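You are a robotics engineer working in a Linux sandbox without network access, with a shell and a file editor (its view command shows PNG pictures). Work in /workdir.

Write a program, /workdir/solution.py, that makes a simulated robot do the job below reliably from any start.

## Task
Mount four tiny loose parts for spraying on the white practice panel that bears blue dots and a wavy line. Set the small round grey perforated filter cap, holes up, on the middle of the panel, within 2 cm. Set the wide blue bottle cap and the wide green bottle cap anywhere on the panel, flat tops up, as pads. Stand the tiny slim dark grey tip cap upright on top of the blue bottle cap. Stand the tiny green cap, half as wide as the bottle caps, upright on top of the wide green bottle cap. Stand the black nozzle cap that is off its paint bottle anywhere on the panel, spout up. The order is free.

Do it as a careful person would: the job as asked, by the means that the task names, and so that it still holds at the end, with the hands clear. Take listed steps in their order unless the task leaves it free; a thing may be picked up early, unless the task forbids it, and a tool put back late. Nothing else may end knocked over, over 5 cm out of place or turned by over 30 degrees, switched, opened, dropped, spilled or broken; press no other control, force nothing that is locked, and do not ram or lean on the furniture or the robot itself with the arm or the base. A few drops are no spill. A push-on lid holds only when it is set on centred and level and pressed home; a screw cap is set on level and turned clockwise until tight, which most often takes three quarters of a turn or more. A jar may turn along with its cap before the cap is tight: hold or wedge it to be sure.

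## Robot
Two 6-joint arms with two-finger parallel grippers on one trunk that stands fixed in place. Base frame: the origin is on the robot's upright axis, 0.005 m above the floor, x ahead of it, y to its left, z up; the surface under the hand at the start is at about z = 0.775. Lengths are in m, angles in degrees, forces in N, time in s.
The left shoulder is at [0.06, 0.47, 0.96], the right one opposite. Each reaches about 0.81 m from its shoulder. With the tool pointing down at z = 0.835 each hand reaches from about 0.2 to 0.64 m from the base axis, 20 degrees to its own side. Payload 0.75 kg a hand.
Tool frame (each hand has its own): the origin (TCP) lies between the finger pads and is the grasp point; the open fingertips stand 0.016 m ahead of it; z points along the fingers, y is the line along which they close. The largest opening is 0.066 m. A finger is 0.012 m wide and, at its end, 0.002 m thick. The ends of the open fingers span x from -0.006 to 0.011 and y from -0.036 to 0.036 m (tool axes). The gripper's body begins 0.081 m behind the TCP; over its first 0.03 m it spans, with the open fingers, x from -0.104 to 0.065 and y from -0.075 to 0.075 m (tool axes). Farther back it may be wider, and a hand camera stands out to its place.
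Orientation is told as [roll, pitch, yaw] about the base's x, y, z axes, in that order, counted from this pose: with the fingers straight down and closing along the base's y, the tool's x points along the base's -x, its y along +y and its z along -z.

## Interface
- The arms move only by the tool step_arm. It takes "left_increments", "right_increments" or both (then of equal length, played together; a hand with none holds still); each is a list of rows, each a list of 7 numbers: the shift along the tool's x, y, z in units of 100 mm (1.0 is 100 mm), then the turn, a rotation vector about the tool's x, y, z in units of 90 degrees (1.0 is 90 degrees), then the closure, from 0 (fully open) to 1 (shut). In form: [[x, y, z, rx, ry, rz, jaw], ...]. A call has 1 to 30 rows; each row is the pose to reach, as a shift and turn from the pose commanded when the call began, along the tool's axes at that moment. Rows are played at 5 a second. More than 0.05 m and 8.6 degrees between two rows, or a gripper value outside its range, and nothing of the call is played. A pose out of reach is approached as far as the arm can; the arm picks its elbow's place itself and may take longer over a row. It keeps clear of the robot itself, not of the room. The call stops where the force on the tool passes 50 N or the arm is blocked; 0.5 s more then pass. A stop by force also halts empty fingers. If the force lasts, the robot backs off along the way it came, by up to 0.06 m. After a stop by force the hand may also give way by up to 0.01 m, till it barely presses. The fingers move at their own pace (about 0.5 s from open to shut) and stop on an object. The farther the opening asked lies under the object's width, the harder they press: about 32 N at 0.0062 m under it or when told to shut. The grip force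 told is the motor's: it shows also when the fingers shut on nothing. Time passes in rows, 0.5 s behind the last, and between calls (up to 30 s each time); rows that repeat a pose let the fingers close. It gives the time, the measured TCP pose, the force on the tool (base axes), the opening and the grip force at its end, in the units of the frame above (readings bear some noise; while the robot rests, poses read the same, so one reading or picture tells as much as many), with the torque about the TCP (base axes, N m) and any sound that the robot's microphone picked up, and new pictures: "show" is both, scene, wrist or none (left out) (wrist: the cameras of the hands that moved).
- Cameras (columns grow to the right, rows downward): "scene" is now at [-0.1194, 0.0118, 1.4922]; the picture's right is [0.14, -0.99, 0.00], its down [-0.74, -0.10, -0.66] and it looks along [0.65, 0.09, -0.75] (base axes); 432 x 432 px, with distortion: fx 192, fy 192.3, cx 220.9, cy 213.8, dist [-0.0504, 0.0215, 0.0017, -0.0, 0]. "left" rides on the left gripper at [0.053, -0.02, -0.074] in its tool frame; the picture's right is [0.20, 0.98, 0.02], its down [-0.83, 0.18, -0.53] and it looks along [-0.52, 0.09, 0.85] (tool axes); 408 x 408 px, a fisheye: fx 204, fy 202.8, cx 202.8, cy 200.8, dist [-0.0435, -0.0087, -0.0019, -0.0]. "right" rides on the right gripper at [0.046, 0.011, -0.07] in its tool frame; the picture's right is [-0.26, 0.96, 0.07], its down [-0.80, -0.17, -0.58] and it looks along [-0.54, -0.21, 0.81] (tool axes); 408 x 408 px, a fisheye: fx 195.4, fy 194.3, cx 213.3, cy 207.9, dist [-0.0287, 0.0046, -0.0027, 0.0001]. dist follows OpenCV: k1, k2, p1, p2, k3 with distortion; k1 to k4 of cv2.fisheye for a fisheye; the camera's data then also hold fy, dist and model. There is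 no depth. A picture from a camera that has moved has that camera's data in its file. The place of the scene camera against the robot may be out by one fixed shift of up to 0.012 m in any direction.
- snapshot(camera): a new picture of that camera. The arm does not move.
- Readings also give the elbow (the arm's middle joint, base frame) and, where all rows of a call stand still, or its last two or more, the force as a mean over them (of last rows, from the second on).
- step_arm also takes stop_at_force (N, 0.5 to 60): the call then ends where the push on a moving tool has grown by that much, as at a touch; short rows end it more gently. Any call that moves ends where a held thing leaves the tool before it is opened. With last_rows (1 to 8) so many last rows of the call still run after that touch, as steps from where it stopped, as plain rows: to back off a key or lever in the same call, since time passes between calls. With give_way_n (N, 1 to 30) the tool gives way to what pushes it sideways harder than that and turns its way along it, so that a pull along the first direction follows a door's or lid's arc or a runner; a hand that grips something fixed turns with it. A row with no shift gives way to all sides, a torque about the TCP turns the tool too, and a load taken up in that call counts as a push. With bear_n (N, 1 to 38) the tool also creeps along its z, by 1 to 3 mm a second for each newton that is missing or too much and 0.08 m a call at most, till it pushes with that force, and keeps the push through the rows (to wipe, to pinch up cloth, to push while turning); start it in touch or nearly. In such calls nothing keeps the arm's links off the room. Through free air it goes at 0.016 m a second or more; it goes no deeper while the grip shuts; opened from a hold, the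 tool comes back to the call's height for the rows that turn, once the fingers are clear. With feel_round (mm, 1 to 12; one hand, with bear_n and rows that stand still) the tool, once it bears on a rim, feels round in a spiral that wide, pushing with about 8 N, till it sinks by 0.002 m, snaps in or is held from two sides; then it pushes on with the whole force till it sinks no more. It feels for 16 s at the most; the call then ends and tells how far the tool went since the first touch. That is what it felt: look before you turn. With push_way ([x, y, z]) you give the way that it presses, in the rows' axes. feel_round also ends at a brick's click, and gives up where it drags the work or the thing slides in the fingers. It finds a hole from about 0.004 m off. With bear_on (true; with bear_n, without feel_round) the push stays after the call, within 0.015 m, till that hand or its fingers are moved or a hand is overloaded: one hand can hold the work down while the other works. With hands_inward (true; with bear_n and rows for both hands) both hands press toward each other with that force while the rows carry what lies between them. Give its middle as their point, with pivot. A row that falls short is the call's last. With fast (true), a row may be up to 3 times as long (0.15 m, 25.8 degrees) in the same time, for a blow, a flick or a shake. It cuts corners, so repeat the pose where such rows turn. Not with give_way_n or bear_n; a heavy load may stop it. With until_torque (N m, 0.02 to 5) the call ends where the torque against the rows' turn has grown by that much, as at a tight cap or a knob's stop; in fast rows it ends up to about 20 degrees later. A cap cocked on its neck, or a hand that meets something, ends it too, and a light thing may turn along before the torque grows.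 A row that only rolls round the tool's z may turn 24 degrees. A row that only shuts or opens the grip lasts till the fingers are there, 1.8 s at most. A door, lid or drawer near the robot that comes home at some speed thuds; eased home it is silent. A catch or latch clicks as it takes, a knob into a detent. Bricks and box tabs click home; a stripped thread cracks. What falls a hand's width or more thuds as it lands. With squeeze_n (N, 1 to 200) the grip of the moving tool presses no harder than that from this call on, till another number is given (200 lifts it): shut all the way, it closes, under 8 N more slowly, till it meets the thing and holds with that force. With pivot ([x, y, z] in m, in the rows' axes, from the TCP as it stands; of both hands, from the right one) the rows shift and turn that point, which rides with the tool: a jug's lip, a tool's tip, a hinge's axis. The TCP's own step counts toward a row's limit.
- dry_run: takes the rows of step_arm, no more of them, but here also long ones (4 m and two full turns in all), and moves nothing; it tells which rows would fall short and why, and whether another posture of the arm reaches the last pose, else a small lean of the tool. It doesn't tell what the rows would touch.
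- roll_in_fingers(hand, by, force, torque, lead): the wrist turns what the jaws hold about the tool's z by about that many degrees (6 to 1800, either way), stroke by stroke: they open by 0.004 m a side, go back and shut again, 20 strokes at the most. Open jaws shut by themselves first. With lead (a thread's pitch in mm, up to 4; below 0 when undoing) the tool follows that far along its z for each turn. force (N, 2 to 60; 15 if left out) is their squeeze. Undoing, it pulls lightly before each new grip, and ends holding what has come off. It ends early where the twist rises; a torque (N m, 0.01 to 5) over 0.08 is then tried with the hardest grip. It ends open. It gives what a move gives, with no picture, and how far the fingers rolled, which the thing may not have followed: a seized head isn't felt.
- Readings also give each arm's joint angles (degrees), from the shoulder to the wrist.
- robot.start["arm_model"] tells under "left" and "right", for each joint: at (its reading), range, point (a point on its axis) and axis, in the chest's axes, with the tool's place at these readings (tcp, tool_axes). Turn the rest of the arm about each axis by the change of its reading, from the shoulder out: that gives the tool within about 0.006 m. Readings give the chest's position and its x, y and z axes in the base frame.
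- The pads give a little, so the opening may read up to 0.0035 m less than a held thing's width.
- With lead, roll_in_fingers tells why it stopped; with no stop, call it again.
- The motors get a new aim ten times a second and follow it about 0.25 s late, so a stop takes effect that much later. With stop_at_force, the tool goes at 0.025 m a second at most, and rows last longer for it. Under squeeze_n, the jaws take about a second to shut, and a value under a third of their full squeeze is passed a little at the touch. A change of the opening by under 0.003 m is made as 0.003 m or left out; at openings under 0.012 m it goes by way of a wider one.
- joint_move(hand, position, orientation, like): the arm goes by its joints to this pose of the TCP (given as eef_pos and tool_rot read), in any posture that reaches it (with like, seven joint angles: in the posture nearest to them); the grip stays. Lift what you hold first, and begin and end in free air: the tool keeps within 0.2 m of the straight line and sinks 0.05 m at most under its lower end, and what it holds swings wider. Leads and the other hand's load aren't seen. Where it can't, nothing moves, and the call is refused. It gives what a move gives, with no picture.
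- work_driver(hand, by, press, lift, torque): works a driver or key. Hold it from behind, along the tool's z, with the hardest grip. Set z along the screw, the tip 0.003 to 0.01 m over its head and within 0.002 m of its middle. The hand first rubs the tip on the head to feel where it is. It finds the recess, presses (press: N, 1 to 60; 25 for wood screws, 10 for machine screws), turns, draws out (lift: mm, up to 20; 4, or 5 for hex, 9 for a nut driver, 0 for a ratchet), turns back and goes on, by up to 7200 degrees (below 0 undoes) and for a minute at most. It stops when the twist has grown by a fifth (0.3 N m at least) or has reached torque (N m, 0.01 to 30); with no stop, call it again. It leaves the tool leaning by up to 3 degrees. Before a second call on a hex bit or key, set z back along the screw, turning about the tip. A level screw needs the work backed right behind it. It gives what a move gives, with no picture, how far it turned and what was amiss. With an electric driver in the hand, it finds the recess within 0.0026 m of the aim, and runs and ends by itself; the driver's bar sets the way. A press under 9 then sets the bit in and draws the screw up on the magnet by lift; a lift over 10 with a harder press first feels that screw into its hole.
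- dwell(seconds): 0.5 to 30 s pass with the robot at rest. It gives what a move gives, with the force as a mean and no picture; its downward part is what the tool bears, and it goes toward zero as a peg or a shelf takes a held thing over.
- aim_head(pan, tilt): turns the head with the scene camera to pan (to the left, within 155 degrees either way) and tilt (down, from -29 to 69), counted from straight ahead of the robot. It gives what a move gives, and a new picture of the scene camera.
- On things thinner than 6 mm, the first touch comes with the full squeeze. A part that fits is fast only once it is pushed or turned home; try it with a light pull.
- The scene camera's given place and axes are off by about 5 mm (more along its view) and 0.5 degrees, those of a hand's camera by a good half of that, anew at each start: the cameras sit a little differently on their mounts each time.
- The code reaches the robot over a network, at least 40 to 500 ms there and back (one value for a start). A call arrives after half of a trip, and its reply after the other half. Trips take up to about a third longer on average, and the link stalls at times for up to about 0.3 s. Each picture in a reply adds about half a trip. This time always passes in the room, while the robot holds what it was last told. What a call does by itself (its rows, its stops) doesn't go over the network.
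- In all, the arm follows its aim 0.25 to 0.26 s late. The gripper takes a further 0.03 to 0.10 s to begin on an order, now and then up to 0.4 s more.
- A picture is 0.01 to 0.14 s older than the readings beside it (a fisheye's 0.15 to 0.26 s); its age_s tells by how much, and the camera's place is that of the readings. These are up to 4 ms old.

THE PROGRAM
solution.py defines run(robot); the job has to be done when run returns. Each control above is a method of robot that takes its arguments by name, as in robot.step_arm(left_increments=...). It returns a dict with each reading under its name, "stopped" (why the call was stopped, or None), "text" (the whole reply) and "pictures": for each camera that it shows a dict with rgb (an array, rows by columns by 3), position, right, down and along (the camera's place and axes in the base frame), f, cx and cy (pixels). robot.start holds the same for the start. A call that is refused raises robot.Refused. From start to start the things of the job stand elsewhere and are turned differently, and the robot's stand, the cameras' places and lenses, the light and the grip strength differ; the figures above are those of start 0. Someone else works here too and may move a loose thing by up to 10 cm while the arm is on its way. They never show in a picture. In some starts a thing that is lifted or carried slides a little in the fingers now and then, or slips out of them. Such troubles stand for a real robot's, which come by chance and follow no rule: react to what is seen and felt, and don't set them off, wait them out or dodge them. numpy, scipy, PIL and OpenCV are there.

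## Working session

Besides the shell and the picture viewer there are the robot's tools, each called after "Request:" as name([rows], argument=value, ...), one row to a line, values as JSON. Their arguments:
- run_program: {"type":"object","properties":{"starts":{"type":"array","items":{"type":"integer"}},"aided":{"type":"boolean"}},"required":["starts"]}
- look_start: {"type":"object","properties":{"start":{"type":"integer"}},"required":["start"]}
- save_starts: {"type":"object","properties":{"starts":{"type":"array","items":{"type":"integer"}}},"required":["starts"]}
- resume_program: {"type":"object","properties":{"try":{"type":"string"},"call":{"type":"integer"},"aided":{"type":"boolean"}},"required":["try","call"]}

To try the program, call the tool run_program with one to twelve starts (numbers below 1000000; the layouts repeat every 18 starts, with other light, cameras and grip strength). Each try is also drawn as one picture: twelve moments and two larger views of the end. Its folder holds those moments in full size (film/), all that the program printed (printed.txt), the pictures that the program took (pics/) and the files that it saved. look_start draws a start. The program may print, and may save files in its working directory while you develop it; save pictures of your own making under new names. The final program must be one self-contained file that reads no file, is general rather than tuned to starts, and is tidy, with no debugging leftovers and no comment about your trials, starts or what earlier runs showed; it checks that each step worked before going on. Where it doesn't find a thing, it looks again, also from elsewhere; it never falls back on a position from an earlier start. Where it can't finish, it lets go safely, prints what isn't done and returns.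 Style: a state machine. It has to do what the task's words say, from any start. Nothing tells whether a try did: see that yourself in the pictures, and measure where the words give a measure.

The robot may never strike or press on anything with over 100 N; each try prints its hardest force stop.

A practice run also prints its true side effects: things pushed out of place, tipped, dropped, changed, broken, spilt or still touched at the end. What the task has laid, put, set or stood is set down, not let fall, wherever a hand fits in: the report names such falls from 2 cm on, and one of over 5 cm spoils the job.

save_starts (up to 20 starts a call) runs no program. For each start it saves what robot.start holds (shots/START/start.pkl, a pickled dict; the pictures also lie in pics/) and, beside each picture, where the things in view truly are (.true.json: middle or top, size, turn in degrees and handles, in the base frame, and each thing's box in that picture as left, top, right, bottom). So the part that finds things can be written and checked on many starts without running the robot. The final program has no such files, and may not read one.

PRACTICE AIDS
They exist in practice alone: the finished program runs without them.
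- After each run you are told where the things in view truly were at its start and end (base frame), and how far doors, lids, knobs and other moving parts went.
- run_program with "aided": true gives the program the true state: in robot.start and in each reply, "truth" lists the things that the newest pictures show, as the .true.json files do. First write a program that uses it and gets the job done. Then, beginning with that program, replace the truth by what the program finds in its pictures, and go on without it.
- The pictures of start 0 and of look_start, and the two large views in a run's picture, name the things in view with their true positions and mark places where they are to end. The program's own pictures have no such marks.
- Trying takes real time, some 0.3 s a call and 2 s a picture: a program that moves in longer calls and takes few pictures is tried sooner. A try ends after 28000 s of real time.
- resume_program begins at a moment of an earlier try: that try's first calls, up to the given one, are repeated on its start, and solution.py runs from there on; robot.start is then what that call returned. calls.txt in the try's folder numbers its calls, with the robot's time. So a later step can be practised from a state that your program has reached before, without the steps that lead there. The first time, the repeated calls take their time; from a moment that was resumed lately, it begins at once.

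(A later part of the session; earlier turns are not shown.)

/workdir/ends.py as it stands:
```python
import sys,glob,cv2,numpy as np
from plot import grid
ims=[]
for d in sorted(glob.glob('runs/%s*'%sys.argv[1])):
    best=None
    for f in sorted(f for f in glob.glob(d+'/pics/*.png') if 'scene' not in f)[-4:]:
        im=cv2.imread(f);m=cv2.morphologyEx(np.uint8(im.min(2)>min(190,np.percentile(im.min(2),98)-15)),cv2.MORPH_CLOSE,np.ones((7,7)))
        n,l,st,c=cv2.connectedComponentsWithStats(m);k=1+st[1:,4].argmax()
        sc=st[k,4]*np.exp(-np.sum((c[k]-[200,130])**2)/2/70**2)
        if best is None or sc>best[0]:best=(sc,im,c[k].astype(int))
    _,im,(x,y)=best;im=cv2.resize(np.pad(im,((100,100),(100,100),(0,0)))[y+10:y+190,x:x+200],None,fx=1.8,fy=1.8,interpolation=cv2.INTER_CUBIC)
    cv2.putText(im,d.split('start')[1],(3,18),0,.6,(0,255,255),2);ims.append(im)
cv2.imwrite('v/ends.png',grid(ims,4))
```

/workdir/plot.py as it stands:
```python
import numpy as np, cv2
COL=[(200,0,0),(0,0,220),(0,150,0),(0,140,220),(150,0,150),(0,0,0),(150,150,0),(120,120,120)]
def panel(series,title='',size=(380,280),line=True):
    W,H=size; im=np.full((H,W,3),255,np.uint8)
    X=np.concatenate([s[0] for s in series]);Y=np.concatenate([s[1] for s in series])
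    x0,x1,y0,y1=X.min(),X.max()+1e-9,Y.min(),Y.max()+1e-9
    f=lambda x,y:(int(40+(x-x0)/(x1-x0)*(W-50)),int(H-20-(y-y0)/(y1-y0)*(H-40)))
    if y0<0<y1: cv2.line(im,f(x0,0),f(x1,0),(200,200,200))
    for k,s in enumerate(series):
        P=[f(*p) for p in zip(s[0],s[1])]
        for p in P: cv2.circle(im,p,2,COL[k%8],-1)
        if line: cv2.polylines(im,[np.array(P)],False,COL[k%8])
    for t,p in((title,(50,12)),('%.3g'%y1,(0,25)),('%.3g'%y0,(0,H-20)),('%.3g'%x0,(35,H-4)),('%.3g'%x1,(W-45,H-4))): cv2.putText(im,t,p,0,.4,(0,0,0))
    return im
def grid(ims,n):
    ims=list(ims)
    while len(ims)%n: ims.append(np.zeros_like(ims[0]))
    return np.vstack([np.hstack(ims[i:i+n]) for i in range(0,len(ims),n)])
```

Request:
run_program(starts=[112,113,114,115,116,117])

```text
start 112: the program ran to its end; ended at 403 s after 186 calls; force stops 0; side effects: none; picture: runs/024_start112/film.png
truly, at the start (base frame, m): filter cap middle [0.369, -0.183, 0.782], turned 108.0 degrees; practice panel middle [0.328, 0.014, 0.779], turned -92.0 degrees; bottle cap middle [0.51, -0.169, 0.786], turned -50.0 degrees; bottle cap middle [0.485, 0.207, 0.786], turned -142.0 degrees; small tip cap middle [0.405, -0.105, 0.788], turned -26.0 degrees; spare green cap middle [0.403, 0.108, 0.784], turned 116.0 degrees; nozzle cap middle [0.415, 0.215, 0.794], turned -93.0 degrees; used cotton swab middle [0.629, 0.166, 0.78], turned -80.0 degrees
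truly, at the end (base frame, m): filter cap middle [0.329, 0.015, 0.785], turned 126.0 degrees; practice panel middle [0.328, 0.014, 0.779], turned -92.0 degrees; bottle cap middle [0.302, -0.034, 0.789], turned -23.0 degrees; bottle cap middle [0.304, 0.065, 0.789], turned -170.0 degrees; small tip cap middle [0.305, -0.035, 0.807], turned -12.0 degrees; spare green cap middle [0.305, 0.066, 0.803], turned 104.0 degrees; nozzle cap middle [0.355, 0.061, 0.797], turned -96.0 degrees; kitchen roll middle [0.49, 0.58, 0.9], turned -23.0 degrees; mixing cup middle [0.578, 0.403, 0.798], turned -78.0 degrees; measuring jug middle [0.642, 0.495, 0.836], turned -76.0 degrees; airbrush needle stop middle [0.639, -0.327, 0.783], turned to 0.0 degrees (shut 0.0, open 360.0); airbrush middle [0.64, -0.392, 0.787], turned -78.0 degrees
truly, parts that move: airbrush needle stop turns from 0 (shut) to 360 (open) degrees: 0 at the start, 0 to 0 on the way, 0 at the end; airbrush air button slides from 0 (shut) to 2 (open) mm: -0 at the start, -0 to -0 on the way, -0 at the end

start 113: the program ran to its end; ended at 392 s after 209 calls; force stops 0; side effects: none; picture: runs/024_start113/film.png
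truly, at the start (base frame, m): filter cap middle [0.517, -0.256, 0.784], turned -38.0 degrees; practice panel middle [0.381, 0.027, 0.782], turned -128.0 degrees; bottle cap middle [0.508, -0.167, 0.788], turned -50.0 degrees; bottle cap middle [0.489, 0.211, 0.788], turned -118.0 degrees; small tip cap middle [0.442, -0.22, 0.79], turned 46.0 degrees; spare green cap middle [0.325, 0.249, 0.787], turned -101.0 degrees; nozzle cap middle [0.418, 0.225, 0.797], turned -49.0 degrees
truly, at the end (base frame, m): filter cap middle [0.383, 0.027, 0.787], turned -6.0 degrees; practice panel middle [0.381, 0.027, 0.782], turned -128.0 degrees; bottle cap middle [0.371, -0.029, 0.791], turned -26.0 degrees; bottle cap middle [0.393, 0.08, 0.791], turned -137.0 degrees; small tip cap middle [0.372, -0.03, 0.809], turned 64.0 degrees; spare green cap middle [0.394, 0.082, 0.806], turned -111.0 degrees; nozzle cap middle [0.33, 0.003, 0.8], turned -74.0 degrees; kitchen roll middle [0.327, 0.686, 0.887], turned 30.0 degrees; mixing cup middle [0.6, 0.379, 0.8], turned -43.0 degrees; airbrush needle stop middle [0.625, -0.332, 0.786], turned to 0.0 degrees (shut 0.0, open 360.0); airbrush middle [0.621, -0.398, 0.789], turned -81.0 degrees; measuring jug middle [0.656, 0.487, 0.838], turned -117.0 degrees; water bottle middle [0.512, 0.719, 0.879], turned -103.0 degrees
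truly, parts that move: airbrush needle stop turns from 0 (shut) to 360 (open) degrees: 0 at the start, 0 to 0 on the way, 0 at the end; airbrush air button slides from 0 (shut) to 2 (open) mm: -0 at the start, -0 to -0 on the way, -0 at the end; paint mixer shaft turns from 0 (shut) to 360 (open) degrees: 0 at the start, 0 to 0 on the way, 0 at the end

start 114: the program ran to its end; ended at 324 s after 178 calls; force stops 0; side effects: none; picture: runs/024_start114/film.png
truly, at the start (base frame, m): filter cap middle [0.501, -0.261, 0.776], turned 55.0 degrees; practice panel middle [0.444, 0.044, 0.773], turned -35.0 degrees; bottle cap middle [0.539, -0.171, 0.779], turned -113.0 degrees; bottle cap middle [0.544, 0.216, 0.779], turned -107.0 degrees; small tip cap middle [0.444, -0.143, 0.781], turned -136.0 degrees; spare green cap middle [0.477, 0.31, 0.778], turned 131.0 degrees; nozzle cap middle [0.472, 0.216, 0.788], turned -143.0 degrees; used cotton swab middle [0.687, 0.158, 0.773], turned -86.0 degrees; air hose middle [0.697, 0.054, 0.78]; kitchen roll middle [0.527, 0.566, 0.884], turned -174.0 degrees
truly, at the end (base frame, m): filter cap middle [0.445, 0.043, 0.779], turned 113.0 degrees; practice panel middle [0.444, 0.044, 0.773], turned -35.0 degrees; bottle cap middle [0.39, 0.054, 0.782], turned -88.0 degrees; bottle cap middle [0.419, 0.092, 0.782], turned -171.0 degrees; small tip cap middle [0.392, 0.054, 0.8], turned -117.0 degrees; spare green cap middle [0.421, 0.091, 0.797], turned 107.0 degrees; nozzle cap middle [0.498, 0.038, 0.791], turned -156.0 degrees; kitchen roll middle [0.527, 0.566, 0.884], turned -174.0 degrees; airbrush needle stop middle [0.654, -0.333, 0.777], turned to 0.0 degrees (shut 0.0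, open 360.0); airbrush middle [0.648, -0.398, 0.78], turned -83.0 degrees
truly, parts that move: airbrush needle stop turns from 0 (shut) to 360 (open) degrees: 0 at the start, 0 to 0 on the way, 0 at the end; airbrush air button slides from 0 (shut) to 2 (open) mm: -0 at the start, -0 to -0 on the way, -0 at the end; paint mixer shaft turns from 0 (shut) to 360 (open) degrees: 0 at the start, 0 to 0 on the way, 0 at the end

start 115: the program ran to its end; ended at 335 s after 181 calls; force stops 0; side effects: none; picture: runs/024_start115/film.png
truly, at the start (base frame, m): filter cap middle [0.491, -0.319, 0.782], turned -3.0 degrees; practice panel middle [0.416, -0.016, 0.779], turned -27.0 degrees; bottle cap middle [0.55, -0.181, 0.785], turned -109.0 degrees; bottle cap middle [0.562, 0.195, 0.785], turned -110.0 degrees; spare green cap middle [0.42, 0.137, 0.784], turned 116.0 degrees; nozzle cap middle [0.498, 0.203, 0.794], turned -133.0 degrees; kitchen roll middle [0.544, 0.444, 0.884], turned -96.0 degrees; used cotton swab middle [0.7, 0.13, 0.779], turned -88.0 degrees
truly, at the end (base frame, m): filter cap middle [0.417, -0.017, 0.785], turned 29.0 degrees; practice panel middle [0.416, -0.016, 0.779], turned -27.0 degrees; bottle cap middle [0.361, -0.016, 0.788], turned -83.0 degrees; bottle cap middle [0.384, 0.029, 0.788], turned -165.0 degrees; small tip cap middle [0.361, -0.017, 0.806], turned 55.0 degrees; spare green cap middle [0.384, 0.031, 0.803], turned 105.0 degrees; nozzle cap middle [0.472, -0.015, 0.797], turned -151.0 degrees; kitchen roll middle [0.544, 0.444, 0.884], turned -96.0 degrees; airbrush needle stop middle [0.649, -0.36, 0.783], turned to 0.0 degrees (shut 0.0, open 360.0); airbrush middle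 [0.641, -0.425, 0.786], turned -85.0 degrees
truly, parts that move: airbrush needle stop turns from 0 (shut) to 360 (open) degrees: 0 at the start, 0 to 0 on the way, 0 at the end; airbrush air button slides from 0 (shut) to 2 (open) mm: -0 at the start, -0 to -0 on the way, -0 at the end; paint mixer shaft turns from 0 (shut) to 360 (open) degrees: 0 at the start, 0 to 0 on the way, 0 at the end

start 116: the program ran to its end; ended at 367 s after 180 calls; force stops 0; side effects: none; picture: runs/024_start116/film.png
truly, at the start (base frame, m): filter cap middle [0.497, -0.104, 0.781], turned -71.0 degrees; practice panel middle [0.401, 0.076, 0.778], turned -43.0 degrees; bottle cap middle [0.506, -0.181, 0.785], turned -108.0 degrees; bottle cap middle [0.524, 0.21, 0.785], turned -139.0 degrees; small tip cap middle [0.395, -0.079, 0.787], turned 55.0 degrees; spare green cap middle [0.378, 0.282, 0.783], turned 84.0 degrees; nozzle cap middle [0.464, 0.209, 0.793], turned -68.0 degrees; air hose middle [0.655, 0.037, 0.785]; airbrush needle stop middle [0.606, -0.354, 0.782], turned to 0.0 degrees (shut 0.0, open 360.0)
truly, at the end (base frame, m): filter cap middle [0.402, 0.078, 0.784], turned -53.0 degrees; practice panel middle [0.401, 0.076, 0.778], turned -43.0 degrees; bottle cap middle [0.421, 0.025, 0.788], turned -86.0 degrees; bottle cap middle [0.384, 0.126, 0.788], turned -157.0 degrees; small tip cap middle [0.422, 0.026, 0.806], turned 60.0 degrees; spare green cap middle [0.385, 0.126, 0.802], turned 67.0 degrees; nozzle cap middle [0.348, 0.092, 0.796], turned -132.0 degrees; airbrush needle stop middle [0.606, -0.354, 0.782], turned to 0.0 degrees (shut 0.0, open 360.0); airbrush middle [0.597, -0.419, 0.785], turned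 -86.0 degrees
truly, parts that move: airbrush needle stop turns from 0 (shut) to 360 (open) degrees: 0 at the start, 0 to 0 on the way, 0 at the end; paint mixer shaft turns from 0 (shut) to 360 (open) degrees: 0 at the start, 0 to 0 on the way, 0 at the end; airbrush air button slides from 0 (shut) to 2 (open) mm: -0 at the start, -0 to -0 on the way, -0 at the end

start 117: the program ran to its end; ended at 323 s after 182 calls; force stops 0; side effects: none; picture: runs/024_start117/film.png
truly, at the start (base frame, m): filter cap middle [0.411, -0.241, 0.79], turned 137.0 degrees; practice panel middle [0.332, -0.094, 0.787], turned 127.0 degrees; bottle cap middle [0.492, -0.244, 0.794], turned -60.0 degrees; bottle cap middle [0.524, 0.149, 0.794], turned -82.0 degrees; small tip cap middle [0.269, -0.245, 0.796], turned -42.0 degrees; spare green cap middle [0.411, 0.064, 0.792], turned -106.0 degrees; nozzle cap middle [0.461, 0.152, 0.802], turned -103.0 degrees; used cotton swab middle [0.661, 0.07, 0.788], turned -90.0 degrees; air hose middle [0.692, -0.028, 0.795]; airbrush needle stop middle [0.587, -0.417, 0.792], turned to 0.0 degrees (shut 0.0, open 360.0)
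truly, at the end (base frame, m): filter cap middle [0.332, -0.093, 0.793], turned 158.0 degrees; practice panel middle [0.332, -0.092, 0.787], turned 127.0 degrees; bottle cap middle [0.343, -0.148, 0.797], turned -39.0 degrees; bottle cap middle [0.323, -0.041, 0.797], turned -110.0 degrees; small tip cap middle [0.343, -0.149, 0.815], turned -41.0 degrees; spare green cap middle [0.326, -0.042, 0.811], turned -119.0 degrees; nozzle cap middle [0.283, -0.073, 0.805], turned -177.0 degrees; kitchen roll middle [0.564, 0.498, 0.897], turned 63.0 degrees; airbrush needle stop middle [0.587, -0.417, 0.792], turned to 0.0 degrees (shut 0.0, open 360.0); airbrush middle [0.576, -0.481, 0.795], turned -88.0 degrees; detail brush middle [0.652, -0.499, 0.789], turned 165.0 degrees
truly, parts that move: airbrush needle stop turns from 0 (shut) to 360 (open) degrees: 0 at the start, 0 to 0 on the way, 0 at the end; paint mixer shaft turns from 0 (shut) to 360 (open) degrees: 0 at the start, 0 to 0 on the way, 0 at the end; airbrush air button slides from 0 (shut) to 2 (open) mm: -0 at the start, -0 to -0 on the way, -0 at the end
```

```bash
cd /workdir && md5sum solution.py && wc -l solution.py && python3 ends.py 024; ls v | head -30; ls
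```

```text
4f6511ca6aa356ce1a825c0a7a88d8b8  solution.py
1184 solution.py
005_start0_ba.pkl
005_start16_ba.pkl
007_start19_ba.pkl
007_start20_ba.pkl
007_start21_ba.pkl
007_start22_ba.pkl
007_start23_ba.pkl
007_start24_ba.pkl
007_start25_ba.pkl
007_start26_ba.pkl
007_start27_ba.pkl
007_start28_ba.pkl
007_start29_ba.pkl
007_start31_ba.pkl
V0.pkl
V16.pkl
W.pkl
a.png
b.png
close.pkl
ends.png
g0.pkl
g1.pkl
lag.pkl
m0.png
m16.png
n0.png
n16.png
p3_before_glare.py
pos.pkl
a1.py
a10.py
a11.py
a12.py
a13.py
a14.py
a2.py
a3.py
a4.py
a5.py
a6.py
a7.py
a8.py
a9.py
all.py
b1.py
b2.py
b3.py
build.sh
c1.py
c10.py
c11.py
c12.py
c2.py
c3.py
c4.py
c5.py
c6.py
c7.py
c8.py
c9.py
d1.py
d2.py
d3.py
d4.py
d5.py
d6.py
d7.py
ends.py
hist.py
kin.py
load.py
o0
o1
pics
pics.py
plot.py
probe1.py
runs
shots
solution.py
src
start0
t_back.py
t_cling.py
t_drop.py
tab.py
v
vis0.py
```

View /workdir/v/ends.png

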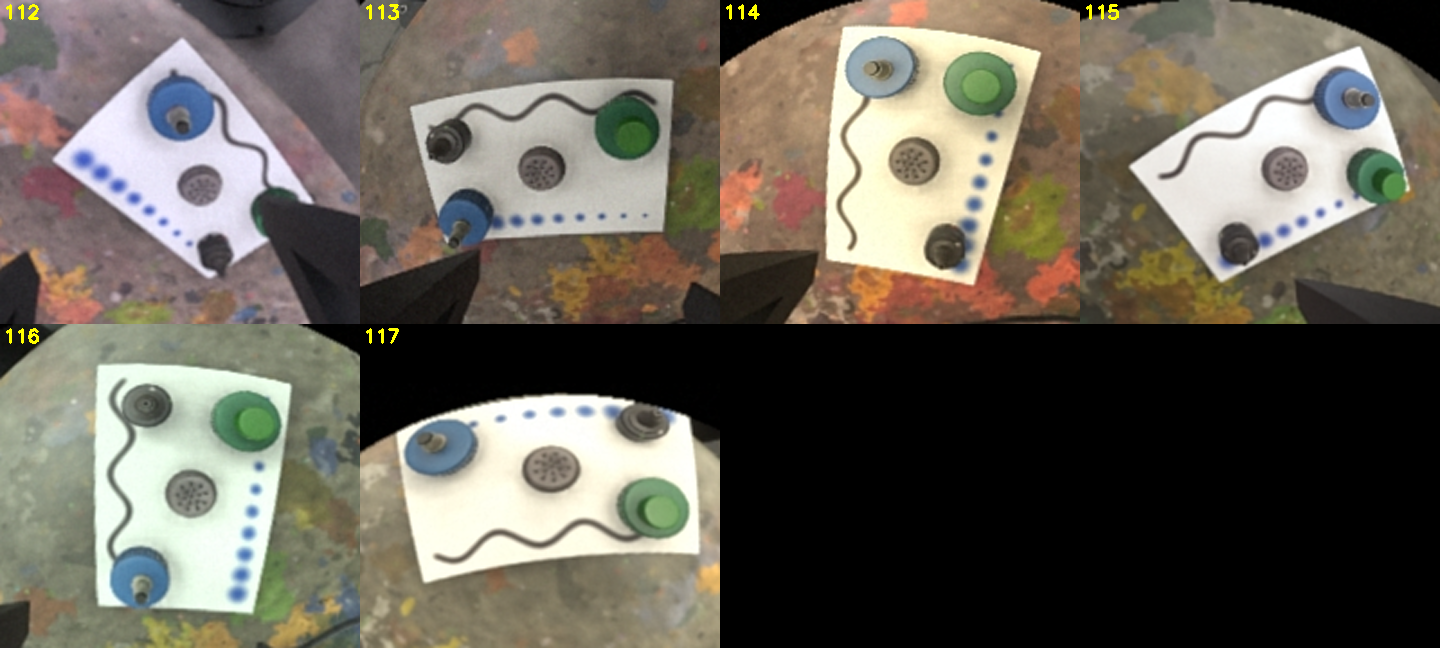

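```bash
cd /workdir && cat ends.py; ls runs | grep ^024; d=$(ls -d runs/024*112* | head -1); echo $d; ls $d; ls $d/pics | tail -12; ls $d/film; cat $d/printed.txt
```

```text
import sys,glob,cv2,numpy as np
from plot import grid
ims=[]
for d in sorted(glob.glob('runs/%s*'%sys.argv[1])):
    best=None
    for f in sorted(f for f in glob.glob(d+'/pics/*.png') if 'scene' not in f)[-4:]:
        im=cv2.imread(f);m=cv2.morphologyEx(np.uint8(im.min(2)>min(190,np.percentile(im.min(2),98)-15)),cv2.MORPH_CLOSE,np.ones((7,7)))
        n,l,st,c=cv2.connectedComponentsWithStats(m);k=1+st[1:,4].argmax()
        sc=st[k,4]*np.exp(-np.sum((c[k]-[200,130])**2)/2/70**2)
        if best is None or sc>best[0]:best=(sc,im,c[k].astype(int))
    _,im,(x,y)=best;im=cv2.resize(np.pad(im,((100,100),(100,100),(0,0)))[y+10:y+190,x:x+200],None,fx=1.8,fy=1.8,interpolation=cv2.INTER_CUBIC)
    cv2.putText(im,d.split('start')[1],(3,18),0,.6,(0,255,255),2);ims.append(im)
cv2.imwrite('v/ends.png',grid(ims,4))
024_start112
024_start113
024_start114
024_start115
024_start116
024_start117
runs/024_start112
calls.txt
film
film.png
pics
printed.txt
solution.py
207_right.json
207_right.png
210_right.json
210_right.png
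212_right.json
212_right.png
215_left.json
215_left.png
217_left.json
217_left.png
220_left.json
220_left.png
00_0s.png
01_19s.png
02_47s.png
03_65s.png
04_85s.png
05_106s.png
06_168s.png
07_198s.png
08_236s.png
09_279s.png
10_352s.png
11_403s.png
```

```bash
cd /workdir && python3 -c "
import cv2,numpy as np
d='runs/024_start112/pics/'
ims=[cv2.resize(cv2.imread(d+n+'.png')[:300],None,fx=1.5,fy=1.5,interpolation=cv2.INTER_CUBIC) for n in ['215_left','217_left','220_left']]
cv2.imwrite('v/a.png',np.hstack(ims))"; cmp solution.py runs/024_start112/solution.py && echo same
```

```text
same
```

View /workdir/v/a.png

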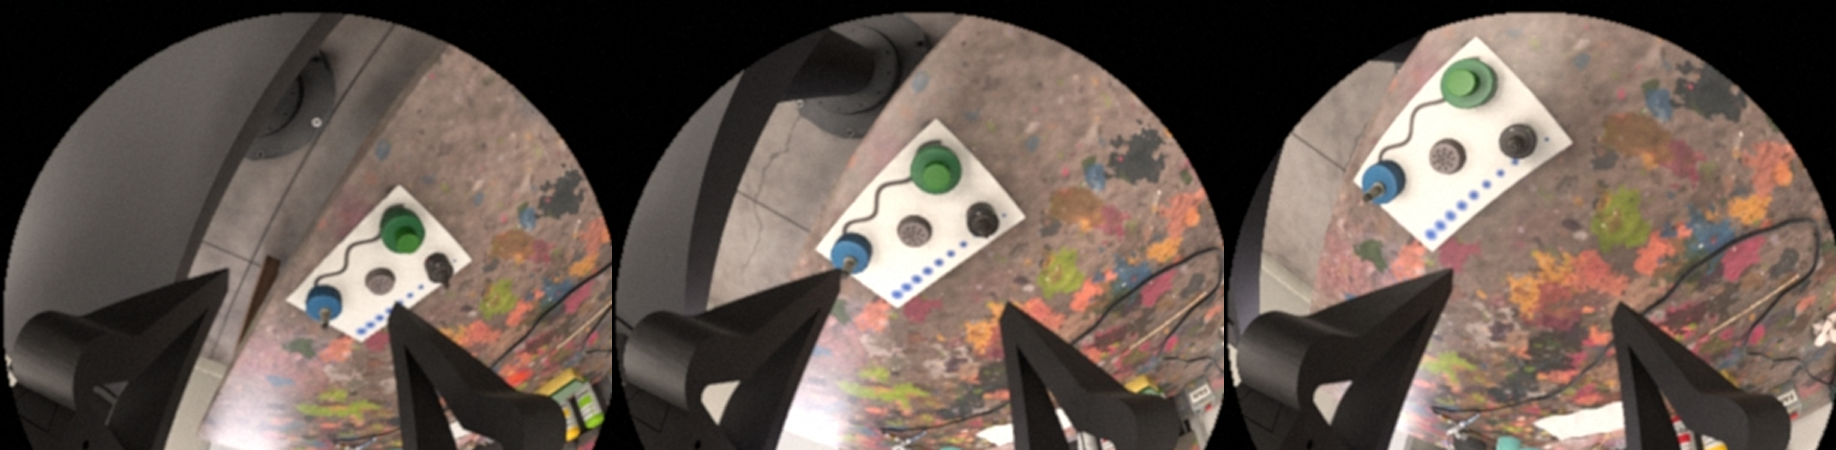

